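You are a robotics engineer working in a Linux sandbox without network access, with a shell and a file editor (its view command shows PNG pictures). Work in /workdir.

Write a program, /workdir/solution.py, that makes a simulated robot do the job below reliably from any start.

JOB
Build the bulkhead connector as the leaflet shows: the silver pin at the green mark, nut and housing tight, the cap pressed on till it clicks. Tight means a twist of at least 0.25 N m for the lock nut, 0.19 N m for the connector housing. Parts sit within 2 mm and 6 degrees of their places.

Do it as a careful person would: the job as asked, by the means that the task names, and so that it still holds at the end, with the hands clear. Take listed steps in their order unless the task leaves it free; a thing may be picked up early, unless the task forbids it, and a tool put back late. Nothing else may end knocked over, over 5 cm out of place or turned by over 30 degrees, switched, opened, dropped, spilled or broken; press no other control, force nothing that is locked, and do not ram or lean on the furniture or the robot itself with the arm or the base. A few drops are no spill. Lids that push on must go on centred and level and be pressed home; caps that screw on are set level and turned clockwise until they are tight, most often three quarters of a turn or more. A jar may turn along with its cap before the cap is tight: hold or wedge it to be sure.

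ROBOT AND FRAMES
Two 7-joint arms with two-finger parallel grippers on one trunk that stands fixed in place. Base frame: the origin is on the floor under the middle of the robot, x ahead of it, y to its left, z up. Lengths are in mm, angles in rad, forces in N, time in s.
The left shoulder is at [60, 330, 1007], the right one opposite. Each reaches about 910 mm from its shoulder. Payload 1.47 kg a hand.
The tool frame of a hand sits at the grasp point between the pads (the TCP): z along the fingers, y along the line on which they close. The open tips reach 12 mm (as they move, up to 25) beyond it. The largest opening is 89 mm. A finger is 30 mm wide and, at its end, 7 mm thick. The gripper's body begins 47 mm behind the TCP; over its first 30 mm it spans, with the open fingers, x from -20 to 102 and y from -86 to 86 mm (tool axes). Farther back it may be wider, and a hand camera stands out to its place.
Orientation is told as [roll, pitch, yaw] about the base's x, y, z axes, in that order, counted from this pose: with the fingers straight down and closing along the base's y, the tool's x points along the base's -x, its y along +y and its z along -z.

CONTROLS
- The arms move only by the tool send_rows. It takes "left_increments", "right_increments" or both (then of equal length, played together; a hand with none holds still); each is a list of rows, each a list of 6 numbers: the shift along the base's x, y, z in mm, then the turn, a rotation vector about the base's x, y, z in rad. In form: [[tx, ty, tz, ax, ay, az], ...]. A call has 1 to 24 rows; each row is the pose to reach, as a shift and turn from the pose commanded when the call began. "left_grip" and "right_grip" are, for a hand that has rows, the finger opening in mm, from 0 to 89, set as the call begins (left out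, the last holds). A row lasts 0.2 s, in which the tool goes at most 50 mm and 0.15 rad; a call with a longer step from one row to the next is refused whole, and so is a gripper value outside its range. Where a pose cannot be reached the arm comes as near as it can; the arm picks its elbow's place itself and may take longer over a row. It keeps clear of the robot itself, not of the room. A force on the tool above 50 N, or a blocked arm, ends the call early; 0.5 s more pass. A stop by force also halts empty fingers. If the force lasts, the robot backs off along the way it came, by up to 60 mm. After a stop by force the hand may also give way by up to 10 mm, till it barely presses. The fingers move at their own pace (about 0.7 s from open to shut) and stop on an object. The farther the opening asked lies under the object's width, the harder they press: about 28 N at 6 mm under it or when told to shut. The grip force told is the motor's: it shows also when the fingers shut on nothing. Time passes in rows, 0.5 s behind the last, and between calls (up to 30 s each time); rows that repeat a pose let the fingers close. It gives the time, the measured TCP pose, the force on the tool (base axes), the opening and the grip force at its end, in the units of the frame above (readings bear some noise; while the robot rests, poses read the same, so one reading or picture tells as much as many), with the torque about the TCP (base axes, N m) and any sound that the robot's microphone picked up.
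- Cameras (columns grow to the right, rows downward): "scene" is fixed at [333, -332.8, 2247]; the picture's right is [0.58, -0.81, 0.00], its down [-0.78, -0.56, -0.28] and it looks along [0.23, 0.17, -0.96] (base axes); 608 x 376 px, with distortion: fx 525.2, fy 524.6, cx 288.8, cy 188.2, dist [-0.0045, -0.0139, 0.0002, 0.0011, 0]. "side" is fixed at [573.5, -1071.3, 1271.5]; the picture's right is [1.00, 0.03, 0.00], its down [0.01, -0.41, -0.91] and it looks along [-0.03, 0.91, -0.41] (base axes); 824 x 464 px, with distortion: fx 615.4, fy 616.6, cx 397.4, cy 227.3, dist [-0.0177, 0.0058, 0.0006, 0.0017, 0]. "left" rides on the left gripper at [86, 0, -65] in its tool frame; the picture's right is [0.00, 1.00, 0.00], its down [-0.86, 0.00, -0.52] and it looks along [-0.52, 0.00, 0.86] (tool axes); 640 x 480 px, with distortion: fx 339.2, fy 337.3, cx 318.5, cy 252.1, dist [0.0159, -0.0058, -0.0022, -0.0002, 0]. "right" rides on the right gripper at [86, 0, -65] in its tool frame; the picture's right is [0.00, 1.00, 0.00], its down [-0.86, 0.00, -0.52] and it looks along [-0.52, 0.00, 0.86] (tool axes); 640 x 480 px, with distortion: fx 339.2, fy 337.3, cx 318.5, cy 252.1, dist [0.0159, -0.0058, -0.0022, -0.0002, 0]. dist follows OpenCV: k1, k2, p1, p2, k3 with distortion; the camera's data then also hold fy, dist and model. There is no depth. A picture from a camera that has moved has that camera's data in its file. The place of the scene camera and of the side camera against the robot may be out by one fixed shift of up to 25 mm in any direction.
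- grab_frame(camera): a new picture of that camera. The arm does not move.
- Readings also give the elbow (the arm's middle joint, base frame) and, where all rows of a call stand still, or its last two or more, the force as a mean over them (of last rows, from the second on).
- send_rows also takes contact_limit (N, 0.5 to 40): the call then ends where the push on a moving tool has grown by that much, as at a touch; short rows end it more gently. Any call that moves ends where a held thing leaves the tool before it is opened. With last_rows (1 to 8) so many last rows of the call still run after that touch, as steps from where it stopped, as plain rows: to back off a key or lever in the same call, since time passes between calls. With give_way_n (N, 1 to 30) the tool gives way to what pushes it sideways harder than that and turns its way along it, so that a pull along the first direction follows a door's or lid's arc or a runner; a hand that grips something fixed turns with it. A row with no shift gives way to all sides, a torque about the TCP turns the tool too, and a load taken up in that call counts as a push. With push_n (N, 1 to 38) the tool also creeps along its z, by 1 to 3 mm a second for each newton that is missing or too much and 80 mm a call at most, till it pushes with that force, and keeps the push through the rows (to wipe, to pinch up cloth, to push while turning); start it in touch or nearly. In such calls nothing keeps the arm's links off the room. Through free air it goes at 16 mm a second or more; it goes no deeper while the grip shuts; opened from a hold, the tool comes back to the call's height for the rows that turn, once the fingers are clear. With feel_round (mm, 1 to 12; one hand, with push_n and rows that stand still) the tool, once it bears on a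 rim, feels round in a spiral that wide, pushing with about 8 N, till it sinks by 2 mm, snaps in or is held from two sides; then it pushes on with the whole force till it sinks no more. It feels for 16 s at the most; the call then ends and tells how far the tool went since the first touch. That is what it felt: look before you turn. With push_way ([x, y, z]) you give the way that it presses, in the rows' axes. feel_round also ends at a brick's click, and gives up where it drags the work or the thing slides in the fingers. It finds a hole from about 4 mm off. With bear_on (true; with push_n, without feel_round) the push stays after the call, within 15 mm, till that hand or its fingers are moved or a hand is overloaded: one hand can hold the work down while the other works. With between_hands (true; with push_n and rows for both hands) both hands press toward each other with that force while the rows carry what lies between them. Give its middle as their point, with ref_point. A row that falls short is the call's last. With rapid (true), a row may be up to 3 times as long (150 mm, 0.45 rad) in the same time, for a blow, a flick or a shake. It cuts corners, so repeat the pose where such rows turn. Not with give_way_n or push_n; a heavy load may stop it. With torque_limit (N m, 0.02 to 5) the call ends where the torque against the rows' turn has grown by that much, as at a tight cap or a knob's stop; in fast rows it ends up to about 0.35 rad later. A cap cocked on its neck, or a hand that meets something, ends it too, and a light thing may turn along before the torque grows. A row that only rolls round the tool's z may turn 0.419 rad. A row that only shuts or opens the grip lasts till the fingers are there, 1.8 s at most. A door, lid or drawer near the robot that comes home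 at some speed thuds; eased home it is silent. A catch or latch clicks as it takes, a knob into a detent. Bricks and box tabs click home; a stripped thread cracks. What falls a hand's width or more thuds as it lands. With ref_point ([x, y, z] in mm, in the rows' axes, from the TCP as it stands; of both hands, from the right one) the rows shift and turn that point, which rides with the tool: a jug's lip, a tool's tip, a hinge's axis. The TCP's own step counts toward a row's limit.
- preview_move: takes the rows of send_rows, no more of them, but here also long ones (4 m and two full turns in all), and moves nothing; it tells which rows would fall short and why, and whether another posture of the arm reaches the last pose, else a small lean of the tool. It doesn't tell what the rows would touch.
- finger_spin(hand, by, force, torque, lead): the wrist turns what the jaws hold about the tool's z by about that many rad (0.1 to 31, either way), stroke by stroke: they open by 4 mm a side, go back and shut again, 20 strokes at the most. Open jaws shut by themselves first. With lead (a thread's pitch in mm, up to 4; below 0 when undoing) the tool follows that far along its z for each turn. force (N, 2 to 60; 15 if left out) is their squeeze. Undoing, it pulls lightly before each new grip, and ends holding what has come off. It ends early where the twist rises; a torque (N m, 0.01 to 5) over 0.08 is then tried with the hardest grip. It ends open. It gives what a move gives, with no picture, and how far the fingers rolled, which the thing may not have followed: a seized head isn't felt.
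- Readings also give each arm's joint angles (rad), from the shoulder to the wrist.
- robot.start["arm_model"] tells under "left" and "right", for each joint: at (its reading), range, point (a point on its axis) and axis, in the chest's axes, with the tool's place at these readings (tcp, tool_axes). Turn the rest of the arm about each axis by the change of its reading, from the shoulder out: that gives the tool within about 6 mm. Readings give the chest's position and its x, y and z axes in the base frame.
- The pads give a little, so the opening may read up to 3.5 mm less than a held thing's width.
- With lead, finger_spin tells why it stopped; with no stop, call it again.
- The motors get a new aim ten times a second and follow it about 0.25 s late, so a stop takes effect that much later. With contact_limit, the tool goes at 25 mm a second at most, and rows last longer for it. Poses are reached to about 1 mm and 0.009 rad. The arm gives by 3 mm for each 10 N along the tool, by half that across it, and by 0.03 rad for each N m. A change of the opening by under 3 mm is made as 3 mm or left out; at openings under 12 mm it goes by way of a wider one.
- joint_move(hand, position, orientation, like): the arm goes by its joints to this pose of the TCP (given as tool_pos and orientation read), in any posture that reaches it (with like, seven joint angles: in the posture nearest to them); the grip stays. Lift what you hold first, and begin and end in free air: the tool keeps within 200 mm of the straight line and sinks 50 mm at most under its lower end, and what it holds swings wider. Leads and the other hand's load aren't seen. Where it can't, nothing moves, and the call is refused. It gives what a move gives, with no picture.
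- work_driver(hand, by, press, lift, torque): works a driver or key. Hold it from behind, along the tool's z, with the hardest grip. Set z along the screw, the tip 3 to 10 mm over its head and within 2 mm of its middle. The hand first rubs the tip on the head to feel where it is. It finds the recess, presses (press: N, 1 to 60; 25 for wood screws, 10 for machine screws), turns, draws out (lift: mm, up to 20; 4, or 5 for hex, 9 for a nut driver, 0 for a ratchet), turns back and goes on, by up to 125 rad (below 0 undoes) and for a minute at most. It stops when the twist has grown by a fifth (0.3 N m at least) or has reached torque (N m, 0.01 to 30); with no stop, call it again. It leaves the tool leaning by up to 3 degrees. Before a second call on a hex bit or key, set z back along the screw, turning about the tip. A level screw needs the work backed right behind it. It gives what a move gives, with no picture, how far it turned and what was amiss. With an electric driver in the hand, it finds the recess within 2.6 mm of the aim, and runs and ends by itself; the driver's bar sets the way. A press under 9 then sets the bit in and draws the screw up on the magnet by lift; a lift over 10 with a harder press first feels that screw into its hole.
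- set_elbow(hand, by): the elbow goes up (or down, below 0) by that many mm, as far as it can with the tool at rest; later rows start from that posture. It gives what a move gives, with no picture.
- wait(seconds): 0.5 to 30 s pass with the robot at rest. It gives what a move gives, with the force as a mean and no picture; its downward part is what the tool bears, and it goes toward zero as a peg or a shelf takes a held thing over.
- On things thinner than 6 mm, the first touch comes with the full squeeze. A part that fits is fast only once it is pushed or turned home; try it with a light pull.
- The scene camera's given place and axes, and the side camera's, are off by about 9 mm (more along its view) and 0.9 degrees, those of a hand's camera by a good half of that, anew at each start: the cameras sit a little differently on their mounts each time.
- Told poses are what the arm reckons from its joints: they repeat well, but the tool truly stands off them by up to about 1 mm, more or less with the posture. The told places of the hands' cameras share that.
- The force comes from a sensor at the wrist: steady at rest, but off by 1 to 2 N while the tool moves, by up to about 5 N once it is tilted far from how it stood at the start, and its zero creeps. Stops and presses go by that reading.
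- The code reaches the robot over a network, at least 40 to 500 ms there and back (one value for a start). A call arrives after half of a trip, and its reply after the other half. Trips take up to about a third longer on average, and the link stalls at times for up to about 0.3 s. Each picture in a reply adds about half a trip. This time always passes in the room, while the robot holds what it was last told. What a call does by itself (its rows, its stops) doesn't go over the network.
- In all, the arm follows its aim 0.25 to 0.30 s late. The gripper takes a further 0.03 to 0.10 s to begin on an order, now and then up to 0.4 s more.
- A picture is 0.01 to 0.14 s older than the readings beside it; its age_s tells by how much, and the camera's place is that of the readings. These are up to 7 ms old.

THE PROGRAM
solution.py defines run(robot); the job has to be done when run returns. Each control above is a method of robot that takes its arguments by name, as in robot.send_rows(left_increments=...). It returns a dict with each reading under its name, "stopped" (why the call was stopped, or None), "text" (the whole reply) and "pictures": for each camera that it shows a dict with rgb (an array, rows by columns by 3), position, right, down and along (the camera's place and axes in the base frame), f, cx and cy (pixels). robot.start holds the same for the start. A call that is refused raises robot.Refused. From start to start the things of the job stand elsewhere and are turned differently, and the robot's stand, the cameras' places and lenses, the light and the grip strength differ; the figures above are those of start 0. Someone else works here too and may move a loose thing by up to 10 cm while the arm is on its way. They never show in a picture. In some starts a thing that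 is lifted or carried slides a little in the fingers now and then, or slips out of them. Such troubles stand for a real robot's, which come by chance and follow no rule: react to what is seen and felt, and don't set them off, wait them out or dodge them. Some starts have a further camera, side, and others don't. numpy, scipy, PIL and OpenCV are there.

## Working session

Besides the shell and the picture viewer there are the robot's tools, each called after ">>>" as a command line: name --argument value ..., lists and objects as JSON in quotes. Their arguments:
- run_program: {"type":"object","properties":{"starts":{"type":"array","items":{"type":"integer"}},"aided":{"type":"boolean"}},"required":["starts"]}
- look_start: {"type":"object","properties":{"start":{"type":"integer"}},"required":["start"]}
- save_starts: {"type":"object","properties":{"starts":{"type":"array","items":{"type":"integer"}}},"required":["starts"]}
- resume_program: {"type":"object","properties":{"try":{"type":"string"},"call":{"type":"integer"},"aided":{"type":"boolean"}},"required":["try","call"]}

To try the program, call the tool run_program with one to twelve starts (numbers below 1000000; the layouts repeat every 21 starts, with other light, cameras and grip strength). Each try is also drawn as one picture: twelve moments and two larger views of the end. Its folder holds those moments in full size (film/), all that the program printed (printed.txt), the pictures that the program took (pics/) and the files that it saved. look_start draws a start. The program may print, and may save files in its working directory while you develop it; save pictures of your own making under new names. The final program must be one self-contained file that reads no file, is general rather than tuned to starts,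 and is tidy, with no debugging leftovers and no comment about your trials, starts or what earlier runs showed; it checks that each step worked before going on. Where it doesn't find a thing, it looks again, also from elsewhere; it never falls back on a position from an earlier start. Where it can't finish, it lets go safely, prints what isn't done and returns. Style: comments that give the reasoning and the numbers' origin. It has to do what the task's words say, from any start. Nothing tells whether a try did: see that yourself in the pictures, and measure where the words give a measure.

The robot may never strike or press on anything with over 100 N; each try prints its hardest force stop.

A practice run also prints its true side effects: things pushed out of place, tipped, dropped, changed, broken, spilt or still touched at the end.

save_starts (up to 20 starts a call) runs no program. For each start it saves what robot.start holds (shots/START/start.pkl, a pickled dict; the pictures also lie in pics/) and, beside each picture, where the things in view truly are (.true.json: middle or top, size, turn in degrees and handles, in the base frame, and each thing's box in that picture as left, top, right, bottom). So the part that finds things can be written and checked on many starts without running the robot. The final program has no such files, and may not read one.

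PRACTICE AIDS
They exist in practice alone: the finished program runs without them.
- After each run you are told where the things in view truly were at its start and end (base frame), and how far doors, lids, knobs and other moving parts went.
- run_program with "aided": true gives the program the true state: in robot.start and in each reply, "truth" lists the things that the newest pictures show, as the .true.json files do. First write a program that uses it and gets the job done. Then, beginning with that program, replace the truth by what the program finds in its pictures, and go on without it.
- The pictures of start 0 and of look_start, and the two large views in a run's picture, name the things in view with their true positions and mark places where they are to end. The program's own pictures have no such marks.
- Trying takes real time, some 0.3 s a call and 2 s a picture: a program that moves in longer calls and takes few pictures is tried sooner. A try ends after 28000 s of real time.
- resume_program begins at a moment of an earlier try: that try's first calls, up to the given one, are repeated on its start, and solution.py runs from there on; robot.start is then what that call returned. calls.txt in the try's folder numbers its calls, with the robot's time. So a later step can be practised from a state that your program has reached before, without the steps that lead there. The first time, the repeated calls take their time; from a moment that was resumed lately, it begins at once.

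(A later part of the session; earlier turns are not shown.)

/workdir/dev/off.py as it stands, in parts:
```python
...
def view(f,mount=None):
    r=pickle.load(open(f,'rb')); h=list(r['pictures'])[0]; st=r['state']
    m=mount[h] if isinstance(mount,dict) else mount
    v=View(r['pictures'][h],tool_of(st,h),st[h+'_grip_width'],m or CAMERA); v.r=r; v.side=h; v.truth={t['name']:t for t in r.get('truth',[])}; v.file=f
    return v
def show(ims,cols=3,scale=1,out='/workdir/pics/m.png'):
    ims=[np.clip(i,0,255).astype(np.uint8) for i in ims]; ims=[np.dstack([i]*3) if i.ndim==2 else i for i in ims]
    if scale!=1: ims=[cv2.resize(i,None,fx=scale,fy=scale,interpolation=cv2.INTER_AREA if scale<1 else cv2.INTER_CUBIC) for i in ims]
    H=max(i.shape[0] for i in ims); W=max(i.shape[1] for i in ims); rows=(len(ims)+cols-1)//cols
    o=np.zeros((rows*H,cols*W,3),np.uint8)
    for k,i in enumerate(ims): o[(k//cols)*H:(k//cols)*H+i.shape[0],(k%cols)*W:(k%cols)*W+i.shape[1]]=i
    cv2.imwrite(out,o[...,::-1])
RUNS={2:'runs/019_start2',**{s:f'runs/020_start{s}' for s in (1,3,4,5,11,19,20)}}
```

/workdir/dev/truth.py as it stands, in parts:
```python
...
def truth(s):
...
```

View /workdir/pics/m.png

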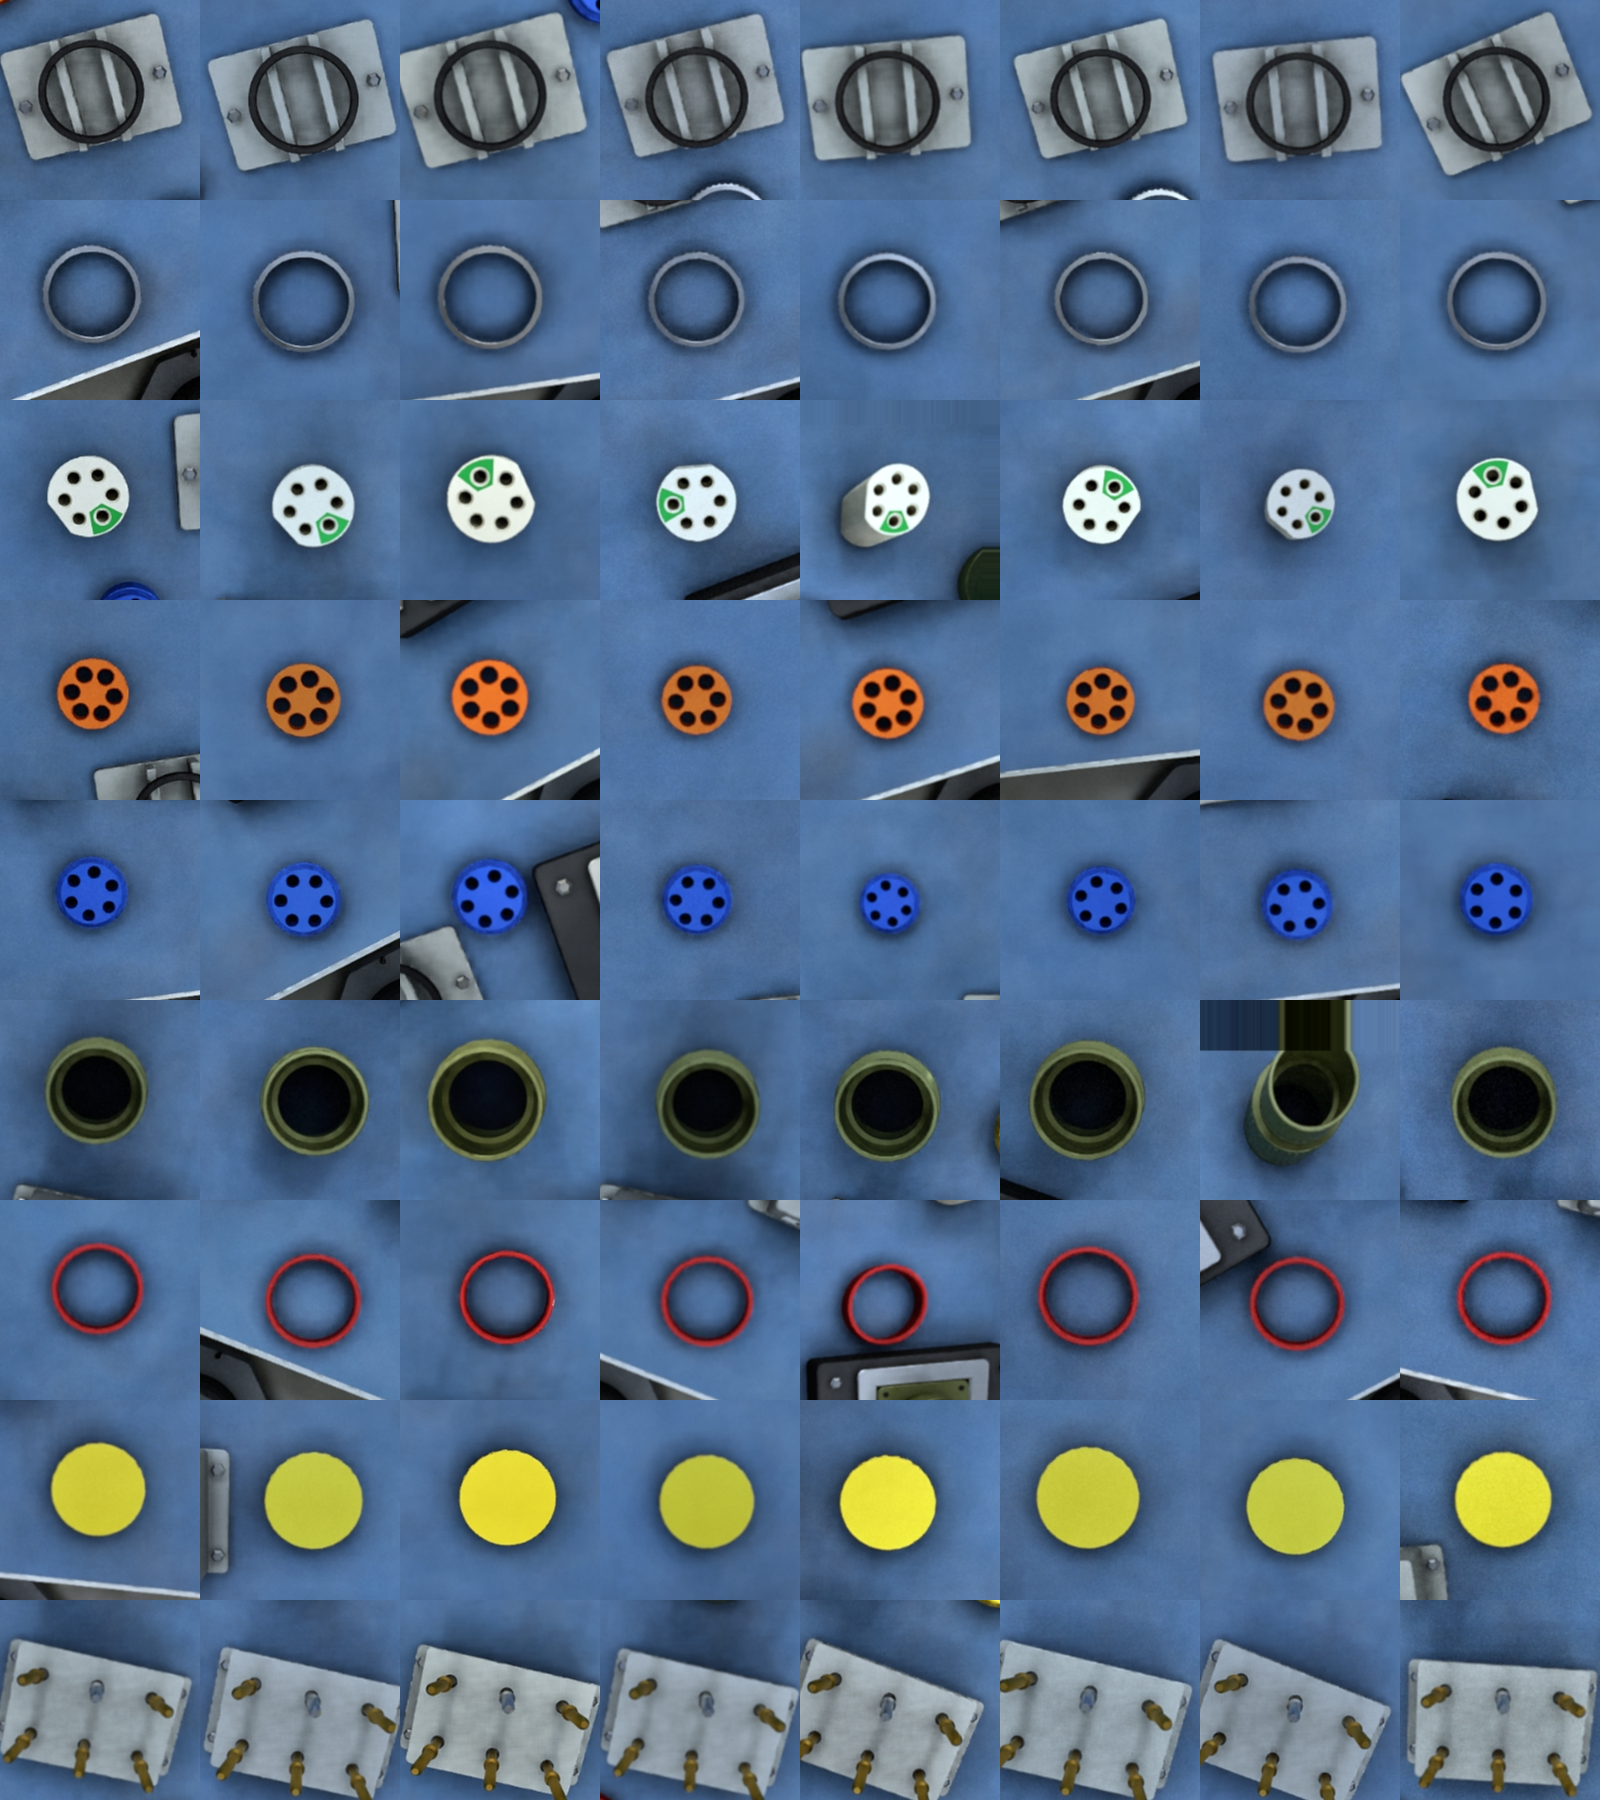

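```bash
cd /workdir && ls . src dev && cat src/a_base.py src/b_view.py dev/off.py
```

```text
.:
dev
pics
runs
shots
solution.py
src
start0

dev:
collect1.py
ex1.py
ex10.py
ex11.py
ex12.py
ex13.py
ex14.py
ex15.py
ex2.py
ex3.py
ex4.py
ex5.py
ex6.py
ex7.py
ex8.py
ex9.py
lib0.py
mont.py
mount_r0.npy
off.py
pk.py
t1.py
t2.py
t3.py
truth.py
vis0.py

src:
a_base.py
b_view.py
import itertools
from dataclasses import dataclass, field

import cv2
import numpy as np
from scipy import ndimage
from scipy.optimize import least_squares
from scipy.spatial.transform import Rotation

# ---------------------------------------------------------------------------------------------
# Geometry helpers. Lengths are in mm; headings, leans and yaws are in degrees.
# ---------------------------------------------------------------------------------------------

UP = np.array([0.0, 0.0, 1.0])


def rot(vector):
    return Rotation.from_rotvec(vector).as_matrix()


def rotvec(matrix):
    return Rotation.from_matrix(matrix).as_rotvec()


def spin(angle):
    """The turn by so many degrees about the vertical."""
    return rot(np.radians(angle) * UP)


def level(heading):
    """The horizontal unit vector that points to this heading."""
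    return spin(heading)[:, 0]


def heading_of(vector):
    return np.degrees(np.arctan2(vector[1], vector[0]))


def wrap(angle, period=360.0):
    return (angle + period / 2) % period - period / 2


def unit(vectors):
    return vectors / (np.linalg.norm(vectors, axis=-1, keepdims=True) + 1e-12)


def span(low, high, step):
    """Evenly spaced values from low to high, both included, at most a step apart."""
    return np.linspace(low, high, int(np.ceil((high - low) / step - 1e-9)) + 1)


def lattice(xs, ys, zs):
    return np.array(list(itertools.product(xs, ys, zs)), float)


@dataclass
class Pose:
    """A place and the axes (columns) of a thing; a @ b is b given in a's frame."""
    at: np.ndarray
    axes: np.ndarray = field(default_factory=lambda: np.eye(3))

    def __matmul__(self, other):
        return Pose(self.apply(other.at), self.axes @ other.axes)

    def apply(self, points):
        return np.asarray(points, float) @ self.axes.T + self.at

    def inverse(self):
        return Pose(-self.at @ self.axes, self.axes.T)

    def shifted(self, by):
        return Pose(self.at + by, self.axes)

    def toward(self, other, share):
        turn = rotvec(other.axes @ self.axes.T)
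        return Pose(self.at + share * (other.at - self.at), rot(share * turn) @ self.axes)

    def angle_to(self, other):
        return np.degrees(np.linalg.norm(rotvec(other.axes @ self.axes.T)))

    @property
    def yaw(self):
        return heading_of(self.axes[:, 0])

    @property
    def tilt(self):
        return np.degrees(np.arccos(np.clip(self.axes[2, 2], -1, 1)))


# ---------------------------------------------------------------------------------------------
# The hand
# ---------------------------------------------------------------------------------------------

WIDE_OPEN = 89.0
PAD = 15.0  # half the width of a finger
# The hand camera in the tool frame (right, down, along), as the robot's description gives it.
CAMERA = Pose(np.array([86.0, 0.0, -65.0]), rot([0, -0.543, 0]) @ spin(90))
# A finger's thickness and half width at some distances behind its tip, read off the hand
# camera's pictures; the last row is the knuckle, which makes the stated 86 mm when wide open.
FINGER = np.array([[0, 7, 15], [14, 7, 15], [15, 13, 15], [36, 15, 16], [60, 41, 20]], float)


def hand_axes(heading, lean):
    """Tool axes with the camera toward the heading and the fingers leaning that way."""
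    return spin(heading) @ rot([0, -np.radians(lean), 0]) @ np.diag([1.0, -1.0, -1.0])


def tip_reach(opening):
    """How far the tips stand out beyond the TCP: they swing on 55 mm links from 12 to 25 mm."""
    return np.sqrt(55.0 ** 2 - (opening / 2 - 8.94) ** 2) - 30.04


def finger_points(opening, side, step=6.0):
    """Points on the edges and the outer face of one finger, in the tool frame."""
    points = []
    for back in span(0, FINGER[-1, 0], step):
        thick, half = (np.interp(back, FINGER[:, 0], FINGER[:, k]) for k in (1, 2))
        points.append(lattice(span(-half, half, step), side * (opening / 2 + span(0, thick, 8)),
                              [tip_reach(opening) - back]))
    return np.vstack(points)


def hand_points(opening):
    """Points on fingers, knuckles, camera and wrist, in the tool frame."""
    knuckle = max(opening / 2 + 41, 60)
    wrist = [48 * level(a) - z * UP for a in range(0, 360, 15) for z in span(80, 260, 15)]
    return np.vstack([finger_points(opening, 1), finger_points(opening, -1),
                      lattice([-20, 0, 20], span(-knuckle, knuckle, 10), [-47, -62, -77]),
                      lattice(span(20, 102, 10), span(-30, 30, 10), [-47, -90]), wrist])


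# ---------------------------------------------------------------------------------------------
# Pictures
# ---------------------------------------------------------------------------------------------

MAT = np.array([80.0, 115.0, 160.0])  # every picture is rescaled so that the mat has this colour


class View:
    """A hand camera's picture, with the pose of the tool that took it."""

    def __init__(self, picture, tool, opening, mount):
        self.tool, self.opening, self.mount = tool, opening, mount
        self.lens = np.array([[picture["f"], 0, picture["cx"]],
                              [0, picture.get("fy", picture["f"]), picture["cy"]], [0, 0, 1]])
        self.distortion = np.array(picture.get("dist", np.zeros(5)), float)
        rgb = np.asarray(picture["rgb"], np.float32)
        red, green, blue = np.moveaxis(cv2.blur(rgb, (5, 5))[::4, ::4], 2, 0)
        bluish = (blue > 1.3 * red) & (blue > 1.1 * green) & (green > 1.1 * red) & (blue > 50)
        mat = np.median(rgb[::4, ::4][bluish], axis=0) if bluish.mean() > 0.03 else MAT
        self.rgb = rgb * (MAT / mat).astype(np.float32)
        self.size = np.array(rgb.shape[1::-1])
        self.free = self._not_fingers()

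    @property
    def camera(self):
        return self.tool @ self.mount

    def _not_fingers(self):
        free = np.ones(self.rgb.shape[:2], np.uint8)
        for side in (1, -1):
            outline = self.project(self.tool.apply(finger_points(self.opening, side)))
            cv2.fillConvexPoly(free, cv2.convexHull(outline.astype(np.int32)), 0)
        return cv2.erode(free, np.ones((5, 5), np.uint8))

    def project(self, points):
        camera = self.camera
        local = (points - camera.at) @ camera.axes
        depth = np.maximum(local[..., 2], 1.0)
        x, y = local[..., 0] / depth, local[..., 1] / depth
        k1, k2, p1, p2, k3 = self.distortion
        r2 = np.minimum(x * x + y * y, 2.5)  # the lens model only holds inside the picture
        bulge = 1 + r2 * (k1 + r2 * (k2 + r2 * k3))
        xd = x * bulge + 2 * p1 * x * y + p2 * (r2 + 2 * x * x)
        yd = y * bulge + p1 * (r2 + 2 * y * y) + 2 * p2 * x * y
        return np.stack([xd, yd], -1) * np.diag(self.lens)[:2] + self.lens[:2, 2]

    def inside(self, pixels, margin=3):
        return np.all((pixels > margin) & (pixels < self.size - 1 - margin), axis=-1)

    def sample(self, image, pixels):
        """The image's values at these pixels, interpolated."""
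        rows = np.clip(pixels, -9, 9999).reshape(-1, pixels.shape[-2], 2).astype(np.float32)
        values = cv2.remap(image, rows, None, cv2.INTER_LINEAR, borderMode=cv2.BORDER_REPLICATE)
        return values.reshape(pixels.shape[:-1] + image.shape[2:])

    def shows(self, points):
        """Which points lie in the picture and clear of the fingers."""
        pixels = self.project(points)
        return self.inside(pixels) & (self.sample(self.free, pixels) > 0)

    def colours(self, points):
        return self.sample(self.rgb, self.project(points))

    def shade(self, weights, blur):
        """The picture as one weighted sum of red, green and blue."""
        return cv2.GaussianBlur(self.rgb @ np.array(weights, np.float32), (0, 0), blur)
import sys,glob,pickle,os,time
sys.path.insert(0,'/workdir/dev')
def _load():
    src=''.join(open(f).read() for f in sorted(glob.glob('/workdir/src/[a-y]_*.py')))
    open('/tmp/sol.py','w').write(src); exec(compile(src,'/tmp/sol.py','exec'),globals())
_load()
np.set_printoptions(precision=2,suppress=True,linewidth=180)
def tool_of(st,h): return Pose(np.array(st[h+'_tool_pos']),Rotation.from_euler('xyz',st[h+'_orientation']).as_matrix()@np.diag([-1.,1,-1]))
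def view(f,mount=None):
    r=pickle.load(open(f,'rb')); h=list(r['pictures'])[0]; st=r['state']
    m=mount[h] if isinstance(mount,dict) else mount
    v=View(r['pictures'][h],tool_of(st,h),st[h+'_grip_width'],m or CAMERA); v.r=r; v.side=h; v.truth={t['name']:t for t in r.get('truth',[])}; v.file=f
    return v
def show(ims,cols=3,scale=1,out='/workdir/pics/m.png'):
    ims=[np.clip(i,0,255).astype(np.uint8) for i in ims]; ims=[np.dstack([i]*3) if i.ndim==2 else i for i in ims]
    if scale!=1: ims=[cv2.resize(i,None,fx=scale,fy=scale,interpolation=cv2.INTER_AREA if scale<1 else cv2.INTER_CUBIC) for i in ims]
    H=max(i.shape[0] for i in ims); W=max(i.shape[1] for i in ims); rows=(len(ims)+cols-1)//cols
    o=np.zeros((rows*H,cols*W,3),np.uint8)
    for k,i in enumerate(ims): o[(k//cols)*H:(k//cols)*H+i.shape[0],(k%cols)*W:(k%cols)*W+i.shape[1]]=i
    cv2.imwrite(out,o[...,::-1])
RUNS={2:'runs/019_start2',**{s:f'runs/020_start{s}' for s in (1,3,4,5,11,19,20)}}
```

```bash
cd /workdir && cat dev/collect1.py dev/truth.py && ls runs | tail -20 && ls runs/020_start1
```

```text
import numpy as np, cv2, pickle
from scipy.spatial.transform import Rotation
UP=np.array([0,0,1.])
SHOULDER={'left':np.array([60,330,1007.]),'right':np.array([60,-330,1007.])}
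def rot(v): return Rotation.from_rotvec(v).as_matrix()
def rotvec(R): return Rotation.from_matrix(R).as_rotvec()
def flat(a): return np.array([np.cos(np.radians(a)),np.sin(np.radians(a)),0.])
def hand_axes(heading,lean):
    h,l=flat(heading),np.radians(lean)
    x,z=np.cos(l)*h+np.sin(l)*UP,np.sin(l)*h-np.cos(l)*UP
    return np.column_stack([x,np.cross(z,x),z])
class Arm:
    def __init__(s,robot,side):
        s.robot,s.side=robot,side; s.read(robot.start); s.aim=(s.p,s.R)
    def read(s,r):
        s.reply=r; s.p=np.array(r[s.side+'_tool_pos']); s.R=Rotation.from_euler('xyz',r[s.side+'_orientation']).as_matrix()@np.diag([-1.,1,-1]); s.w=r[s.side+'_grip_width']
    def radial(s,p):
        d=np.array(p)[:2]-SHOULDER[s.side][:2]; return np.degrees(np.arctan2(d[1],d[0]))
    def spare(s,p,R):
        q=p-246*R[:,2]-SHOULDER[s.side]; a=q@R[:,2]
        return 649-np.hypot(a,np.sqrt(q@q-a*a)-76)
    def send(s,poses,grip=None,**kw):
        for i in range(0,len(poses),24):
            part=poses[i:i+24]
            rows=[[*map(float,p-s.aim[0]),*map(float,rotvec(R@s.aim[1].T))] for p,R in part]
            if grip is not None: kw[s.side+'_grip']=float(grip)
            s.read(s.robot.send_rows(**{s.side+'_increments':rows},**kw)); s.aim=part[-1]
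            e=np.linalg.norm(s.p-s.aim[0])
            if s.reply['stopped'] or e>5:
                print('OFF',s.side,e,s.aim[0],s.reply['text'].split('chest axes')[1][60:]); s.read(s.robot.wait(seconds=.5)); s.aim=(s.p,s.R); return
    def move(s,p,R,grip=None):
        p0,R0=s.aim; w=rotvec(R@R0.T); n=int(max(np.linalg.norm(p-p0)/28,np.linalg.norm(w)/.09))+2
        ts=(1-np.cos(np.pi*np.arange(1,n+1)/n))/2
        s.send([(p0+t*(p-p0),rot(t*w)@R0) for t in ts]+[(p,R)],grip)
    def view_pose(s,target,dist,head,lean):
        R=hand_axes(head,lean); return np.array(target,float)-R@(np.array([-.517,0,.856])*dist+[86,0,-65]),R
    def pic(s,name):
        r=s.robot.grab_frame(camera=s.side); r=dict(r); r['state']={k:v for k,v in s.reply.items() if k not in('pictures','arm_model')}
        pickle.dump(r,open(name+'.pkl','wb')); return r
def run(robot):
    A={h:Arm(robot,h) for h in SHOULDER}
    T={}
    def note(r):
        for t in r.get('truth',[]): T[t['name']]=t
    note(robot.start)
    park={'left':np.array([480,400,1000.]),'right':np.array([480,-400,1000.])}
    for h,a in A.items():
        R=hand_axes(0,20)
        a.read(robot.joint_move(hand=h,position=list(park[h]),orientation=list(Rotation.from_matrix(R@np.diag([-1.,1,-1])).as_euler('xyz')),like=[0,-.4,0,2.45,0,.75,0])); a.aim=(a.p,a.R); print(a.reply[h+'_joint angles'],a.p,a.reply['time'])
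    for h,ys in (('left',(350,100)),('right',(-400,-150))):
        a=A[h]
        for k,y in enumerate(ys):
            a.move(*a.view_pose([670,y,740],390,0,33)); note(a.pic('survey_%s%d'%(h,k)))
        a.move(park[h],hand_axes(0,20))
    S=np.array(T['connector shell']['centre']); S[2]=763
    for h,a in A.items():
        for k,(dist,dh,lean) in enumerate(((230,0,30),(190,65,22),(200,0,8),(190,-65,22),(190,0,45))):
            p,R=a.view_pose(S,dist,a.radial(S)+dh,lean)
            while a.spare(p,R)<15: lean+=3; dh*=.9; p,R=a.view_pose(S,dist,a.radial(S)+dh,lean)
            a.move(p,R); a.pic('cal_%s%d'%(h,k))
        for n in ('flange gasket','lock nut','lower insert','seal disc','upper insert','connector housing','coding ring','dust cap','earth pin'):
            c=np.array(T[n]['centre']); c[2]=T[n]['foot_top_z'][1]
            if (c[1]>0)!=(h=='left'): continue
            lean=22; dist=max(150,945-c[2])
            p,R=a.view_pose(c,dist,a.radial(c),lean)
            while a.spare(p,R)<20: lean+=3; p,R=a.view_pose(c,dist,a.radial(c),lean)
            a.move(np.r_[a.p[:2],max(a.p[2],900)],a.aim[1]); a.move(np.r_[p[:2],max(p[2],900)],R); a.move(p,R); a.pic('near_'+n.replace(' ','_'))
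        a.move(np.r_[a.p[:2],920],a.aim[1]); a.move(park[h],hand_axes(0,20))
import json,pickle,numpy as np
def truth(s):
    T={}
    import glob
    for f in glob.glob(f'/workdir/shots/{s}/pics/*.true.json'):
        for t in json.load(open(f))['things']:
            T[(t['name'],tuple(t['centre']))]=t
    D={}
    for (n,c),t in T.items():
        if n=='contact pin': D.setdefault(n,[]).append(t)
        else: D[n]=t
    return D
if __name__=='__main__':
    SH={'l':np.array([60,330.]),'r':np.array([60,-330.])}
    for s in range(21):
        D=truth(s); e=np.array(D['earth pin']['centre'][:2]); sh=e+[-20,185]
        out=f"{s:2d} shell {sh} L{np.linalg.norm(sh-SH['l']):.0f} R{np.linalg.norm(sh-SH['r']):.0f} |"
        for n in ['lock nut','lower insert','seal disc','upper insert','connector housing','coding ring','dust cap']:
            c=np.array(D[n]['centre'][:2]); out+=f" {n.split()[0][:4]}{n.split()[1][:3]} L{np.linalg.norm(c-SH['l']):.0f}/R{np.linalg.norm(c-SH['r']):.0f}"
        print(out)
009_start0
010_start0
011_start0
012_start0
013_start0
014_start0
015_start0
016_start0
017_start0
018_start0
019_start1
019_start2
019_start5
020_start1
020_start11
020_start19
020_start20
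020_start3
020_start4
020_start5
cal_left0.pkl
cal_left1.pkl
cal_left2.pkl
cal_left3.pkl
cal_left4.pkl
cal_right0.pkl
cal_right1.pkl
cal_right2.pkl
cal_right3.pkl
cal_right4.pkl
calls.txt
film
film.png
near_coding_ring.pkl
near_connector_housing.pkl
near_dust_cap.pkl
near_earth_pin.pkl
near_flange_gasket.pkl
near_lock_nut.pkl
near_lower_insert.pkl
near_seal_disc.pkl
near_upper_insert.pkl
pics
printed.txt
solution.py
survey_left0.pkl
survey_left1.pkl
survey_right0.pkl
survey_right1.pkl
```

```bash
cd /workdir && cat dev/t2.py dev/vis0.py && cat > /tmp/a.py <<'E'
import sys; sys.path.insert(0,'/workdir/dev')
from off import *
ims=[]
for s in (1,19):
    for n in ('survey_left0','survey_left1','survey_right1','survey_right0'):
        v=view(f'{RUNS[s]}/{n}.pkl'); ims.append(v.rgb*(0.6+0.4*v.free[...,None]))
show(ims,4,0.75)
E
python /tmp/a.py
```

```text
import sys; sys.path.insert(0,'/workdir/dev')
from vis0 import *
np.set_printoptions(precision=3,suppress=True,linewidth=170)
fs=sorted(glob.glob('runs/004_start0/roll*.pkl'))+sorted(glob.glob('runs/004_start0/shell*.pkl'))
Rm=Rot.from_matrix(np.array([[0,-.856,-.517],[1,0,0],[0,-.517,.856]])).as_matrix()
def model(x):
    c=x[6:9]; 
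    P1,N1=rect(c,x[10],x[10],x[9],7); P2,N2=rect(c,x[11],x[11],x[9],2,9)
    return np.r_[P1,P2],np.r_[N1,-N2]
def visible(v,P,c):
    ok=np.ones(len(P),bool)
    for z in np.linspace(764,786,6):
        q=v.C+(P-v.C)*((z-v.C[2])/(P[:,2]-v.C[2]))[:,None]
        ok&=np.linalg.norm(q[:,:2]-c[:2],axis=1)>27
    return ok
for mode in ('cam','tool'):
    V=[View(f) for f in fs]
    if mode=='tool':
        for v in V:
            st=v.r['state']; v.C0=np.array(st['right_tool_pos'])+v.R0@Rm.T@[86,0,-65]
    x=np.r_[np.zeros(6),665,0,763,0,43,31.5]
    for it,reach in enumerate([14,8,4,2,2]):
        obs=[]
        for v in V:
            v.mount(x[:6]); P,N=model(x); e,n,ok,b=v.edges(P,N,reach,[0,0,1]); ok&=visible(v,P,x[6:9])
            if it<2: ok[60:]=False
            # inner edges: only those whose wall faces away from the camera
            ok[60:]&=(np.sum(N*(v.C-P),1)<0)[60:]
            obs.append((e,n,ok))
        def res(x):
            P,N=model(x); r=[]
            for v,(e,n,ok) in zip(V,obs):
                v.mount(x[:6]); r.append(np.sum((v.project(P)-e)*n,1)[ok])
            return np.concatenate(r+[[(x[11]-31.5)*.01]])
        s=least_squares(res,x,loss='soft_l1',f_scale=0.5,x_scale=[1]*3+[.01]*3+[1]*3+[.01,1,1]); x=s.x
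        print(mode,it,x[:3],np.degrees(x[3:6]),x[6:],np.median(np.abs(s.fun)),np.std(s.fun))
    # per view position residual
    P,N=model(x)
    for f,v,(e,n,ok) in zip(fs,V,obs):
        v.mount(x[:6])
        s=least_squares(lambda d:np.sum((v.project(P+d)-e)*n,1)[ok],np.zeros(3),loss='soft_l1',f_scale=.3)
        print('  ',f[-11:],s.x,np.std(s.fun))
    if mode=='cam': np.save('dev/mount_r0.npy',x)
import numpy as np, cv2, pickle, glob
from scipy.spatial.transform import Rotation as Rot
from scipy.optimize import least_squares
from scipy.ndimage import map_coordinates, gaussian_filter
R0 = np.diag([-1., 1., -1.])
def rpy(o): return Rot.from_euler('xyz', o).as_matrix() @ R0
def mat(w): return Rot.from_rotvec(w).as_matrix()
def rv(R): return Rot.from_matrix(R).as_rotvec()
class View:
    def __init__(s, f, cam=None):
        r = pickle.load(open(f,'rb')); s.r=r
        s.name = cam or list(r['pictures'])[0]
        p = r['pictures'][s.name]; s.p=p
        s.rgb = p['rgb']; s.C0=np.array(p['position']); 
        M=np.column_stack([p['right'],p['down'],p['along']]); s.R0=Rot.from_matrix(M).as_matrix()
        s.img = s.rgb.astype(np.float32)
        s.mount(np.zeros(6))
    def mount(s, m):
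        s.C = s.C0 + s.R0@m[:3]; s.R = s.R0@mat(np.array(m[3:6]))
    def project(s, P):
        q=(np.asarray(P,float)-s.C)@s.R; x=q[...,0]/q[...,2]; y=q[...,1]/q[...,2]
        k1,k2,p1,p2,k3=s.p['dist']; r2=x*x+y*y; g=1+r2*(k1+r2*(k2+r2*k3))
        xd=x*g+2*p1*x*y+p2*(r2+2*x*x); yd=y*g+p1*(r2+2*y*y)+2*p2*x*y
        return np.stack([s.p['f']*xd+s.p['cx'], s.p['fy']*yd+s.p['cy']],-1)
    def ray(s, uv):
        K=np.array([[s.p['f'],0,s.p['cx']],[0,s.p['fy'],s.p['cy']],[0,0,1]])
        n=cv2.undistortPoints(np.asarray(uv,float).reshape(-1,1,2),K,np.array(s.p['dist'])).reshape(-1,2)
        return np.c_[n,np.ones(len(n))]@s.R.T
    def on_plane(s, uv, z):
        d=s.ray(uv); return s.C+d*((z-s.C[2])/d[:,2])[:,None]
    def top(s, c, z, half=50, res=0.15):
        g=np.arange(-half,half+1e-6,res); X,Y=np.meshgrid(-g,-g,indexing='ij')
        uv=s.project(np.stack([c[0]+X,c[1]+Y,np.full_like(X,z)],-1)).astype(np.float32)
        return cv2.remap(s.rgb,uv[...,0],uv[...,1],cv2.INTER_CUBIC)
    def edges(s, P, N, reach, col, sign=1):
        """P model pts, N outward normals (3D). col: weights; sign=+1: value falls outward"""
        u=s.project(P); 
        T=np.cross(N,[0,0,1.]); t=s.project(P+0.1*T)-u; t/=np.linalg.norm(t,axis=1)[:,None]
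        n=np.c_[t[:,1],-t[:,0]]; n*=np.sign(np.sum(n*(s.project(P+0.1*N)-u),1))[:,None]
        I=cv2.GaussianBlur(s.img@np.array(col,np.float32),(0,0),0.6)
        d=np.arange(-reach-1,reach+1.01,0.25)
        q=u[:,None]+d[None,:,None]*n[:,None]
        v=map_coordinates(I,[q[...,1],q[...,0]],order=3,mode='nearest')
        g=-(v[:,4:]-v[:,:-4])*sign if sign else np.abs(v[:,4:]-v[:,:-4]); dd=d[2:-2]
        k=np.clip(np.argmax(g,1),1,len(dd)-2); i=np.arange(len(k))
        a,b,c=g[i,k-1],g[i,k],g[i,k+1]; off=dd[k]+0.25*np.clip((a-c)/(2*(a-2*b+c)-1e-9),-1,1)
        H,W=I.shape; ok=(u[:,0]>5)&(u[:,0]<W-5)&(u[:,1]>5)&(u[:,1]<H-5)&(b>6)
        return u+off[:,None]*n, n, ok, b
def circle(c,r,n=60,a0=0,a1=360):
    a=np.radians(np.linspace(a0,a1,n,endpoint=False)); N=np.c_[np.cos(a),np.sin(a),0*a]
    return np.array(c)+r*N, N
def rect(c,hx,hy,yaw,margin=6,n=15):
    P=[];N=[]
    for nx,ny in ((1,0),(0,1),(-1,0),(0,-1)):
        L=(hy if nx else hx)-margin
        for t in np.linspace(-L,L,n): P.append([nx*hx+abs(ny)*t,ny*hy+abs(nx)*t,0]); N.append([nx,ny,0])
    R=mat([0,0,yaw]); return np.array(P)@R.T+c, np.array(N,float)@R.T
def grid(im, half, res, step=5, zc=None):
    im=np.ascontiguousarray(im); n=im.shape[0]
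    ov=im.copy()
    for k in np.arange(-(half//step)*step,half+.1,step):
        p=int(round((k+half)/res)); c=(255,0,255) if k==0 else (0,255,255)
        cv2.line(ov,(p,0),(p,n),c,1); cv2.line(ov,(0,p),(n,p),c,1)
        if zc is not None: cv2.putText(im,'%d'%(zc-k),(2,p-2),0,.4,(255,255,0),1); cv2.putText(ov,'%d'%(zc-k),(2,p-2),0,.4,(255,255,0),1)
    return cv2.addWeighted(im,.8,ov,.2,0)
def side(v,c,half=30,res=.1):
    d=np.array(c,float)-v.C; d[2]=0; d/=np.linalg.norm(d); r=np.cross(d,[0,0,1.])
    g=np.arange(-half,half+1e-6,res); Z,Y=np.meshgrid(-g,g,indexing='ij')
    uv=v.project(np.array(c)+Y[...,None]*r+Z[...,None]*np.array([0,0,1.])).astype(np.float32)
    return grid(cv2.remap(v.rgb,uv[...,0],uv[...,1],cv2.INTER_CUBIC),half,res,5,c[2])
def tile(ims,cols,out='/workdir/pics/m.png',gamma=1):
    H=max(i.shape[0] for i in ims); W=max(i.shape[1] for i in ims); rows=(len(ims)+cols-1)//cols
    o=np.zeros((rows*H,cols*W,3),np.uint8)
    for k,i in enumerate(ims): o[(k//cols)*H:(k//cols)*H+i.shape[0],(k%cols)*W:(k%cols)*W+i.shape[1]]=i
    if gamma!=1: o=(255*(o/255.)**gamma).astype(np.uint8)
    cv2.imwrite(out,o[...,::-1])
```

View /workdir/pics/m.png

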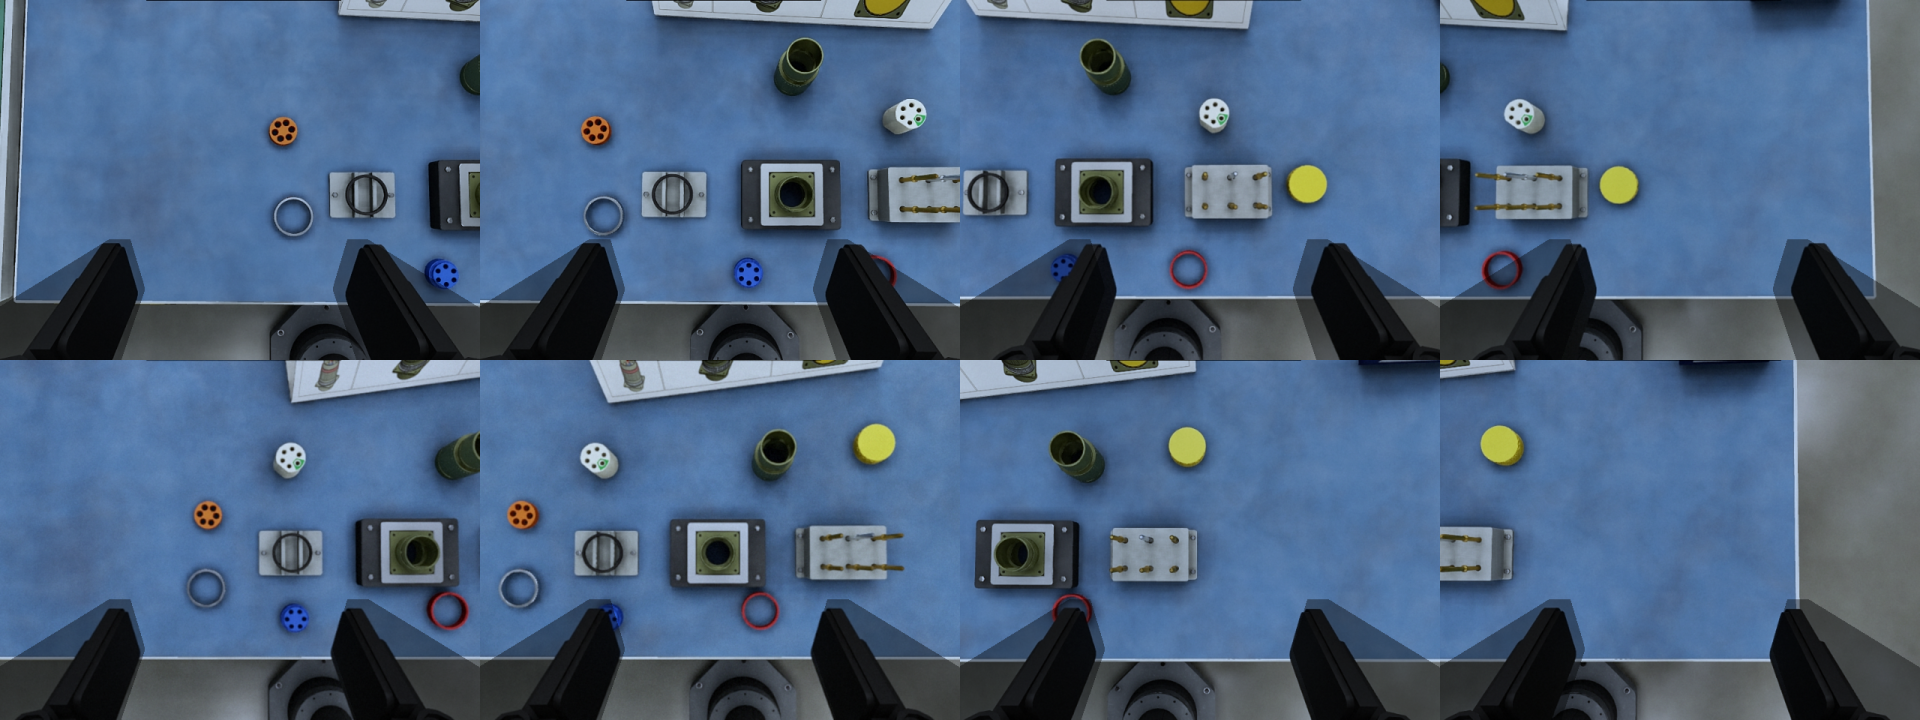

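```bash
cd /workdir && cat > /tmp/a.py <<'E'
import sys; sys.path.insert(0,'/workdir/dev')
from off import *
ims=[]
s=3
for n in ('cal_left0','cal_left1','cal_left2','cal_right3'):
    v=view(f'{RUNS[s]}/{n}.pkl'); ims.append(v.rgb)
for n in ('flange_gasket','lock_nut','lower_insert','seal_disc','upper_insert','connector_housing','coding_ring','earth_pin'):
    v=view(f'{RUNS[s]}/near_{n}.pkl'); ims.append(v.rgb)
show([i[60:420,80:560] for i in ims],4,1)
for k,t in v.truth.items(): print(t)
E
python /tmp/a.py
```

```text
{'name': 'flange gasket', 'centre': [665.0, 170.0, 756.0], 'size': [58.0, 58.0, 4.0], 'yaw': -90.0, 'tilt': 0, 'foot_top_z': [754.0, 758.0]}
{'name': 'lower insert', 'centre': [718.0, 298.0, 755.0], 'size': [42.0, 40.0, 31.0], 'yaw': 21.0, 'tilt': 0, 'foot_top_z': [740.0, 771.0]}
{'name': 'earth pin', 'centre': [685.0, -185.0, 787.0], 'size': [9.0, 9.0, 86.0], 'yaw': -90.0, 'tilt': 0, 'foot_top_z': [744.0, 830.0]}
{'name': 'contact pin', 'centre': [685.0, -149.0, 785.0], 'size': [9.0, 9.0, 83.0], 'yaw': -90.0, 'tilt': 0, 'foot_top_z': [744.0, 827.0]}
{'name': 'seal disc', 'centre': [564.0, 43.0, 744.0], 'size': [41.0, 41.0, 9.0], 'yaw': 153.0, 'tilt': 0, 'foot_top_z': [740.0, 749.0]}
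{'name': 'upper insert', 'centre': [707.0, 96.0, 747.0], 'size': [41.0, 41.0, 14.0], 'yaw': -152.0, 'tilt': 0, 'foot_top_z': [740.0, 754.0]}
{'name': 'coding ring', 'centre': [799.0, -182.0, 745.0], 'size': [55.0, 55.0, 10.0], 'yaw': -84.0, 'tilt': 0, 'foot_top_z': [740.0, 750.0]}
{'name': 'lock nut', 'centre': [562.0, 253.0, 745.0], 'size': [57.0, 57.0, 9.0], 'yaw': -35.0, 'tilt': 0, 'foot_top_z': [740.0, 749.0]}
{'name': 'connector housing', 'centre': [807.0, 20.0, 770.0], 'size': [56.0, 56.0, 60.0], 'yaw': -111.0, 'tilt': 0, 'foot_top_z': [740.0, 800.0]}
{'name': 'dust cap', 'centre': [694.0, -354.0, 747.0], 'size': [55.0, 55.0, 15.0], 'yaw': -5.0, 'tilt': 0, 'foot_top_z': [740.0, 755.0]}
{'name': 'connector shell', 'centre': [665.0, 0.0, 763.0], 'size': [62.0, 62.0, 43.0], 'yaw': -90.0, 'tilt': 0, 'foot_top_z': [742.0, 785.0]}
{'name': 'connector leaflet', 'centre': [971.0, 19.0, 873.0], 'size': [420.0, 193.0, 265.0], 'yaw': -86.0, 'tilt': 0, 'foot_top_z': [740.0, 1005.0]}
```

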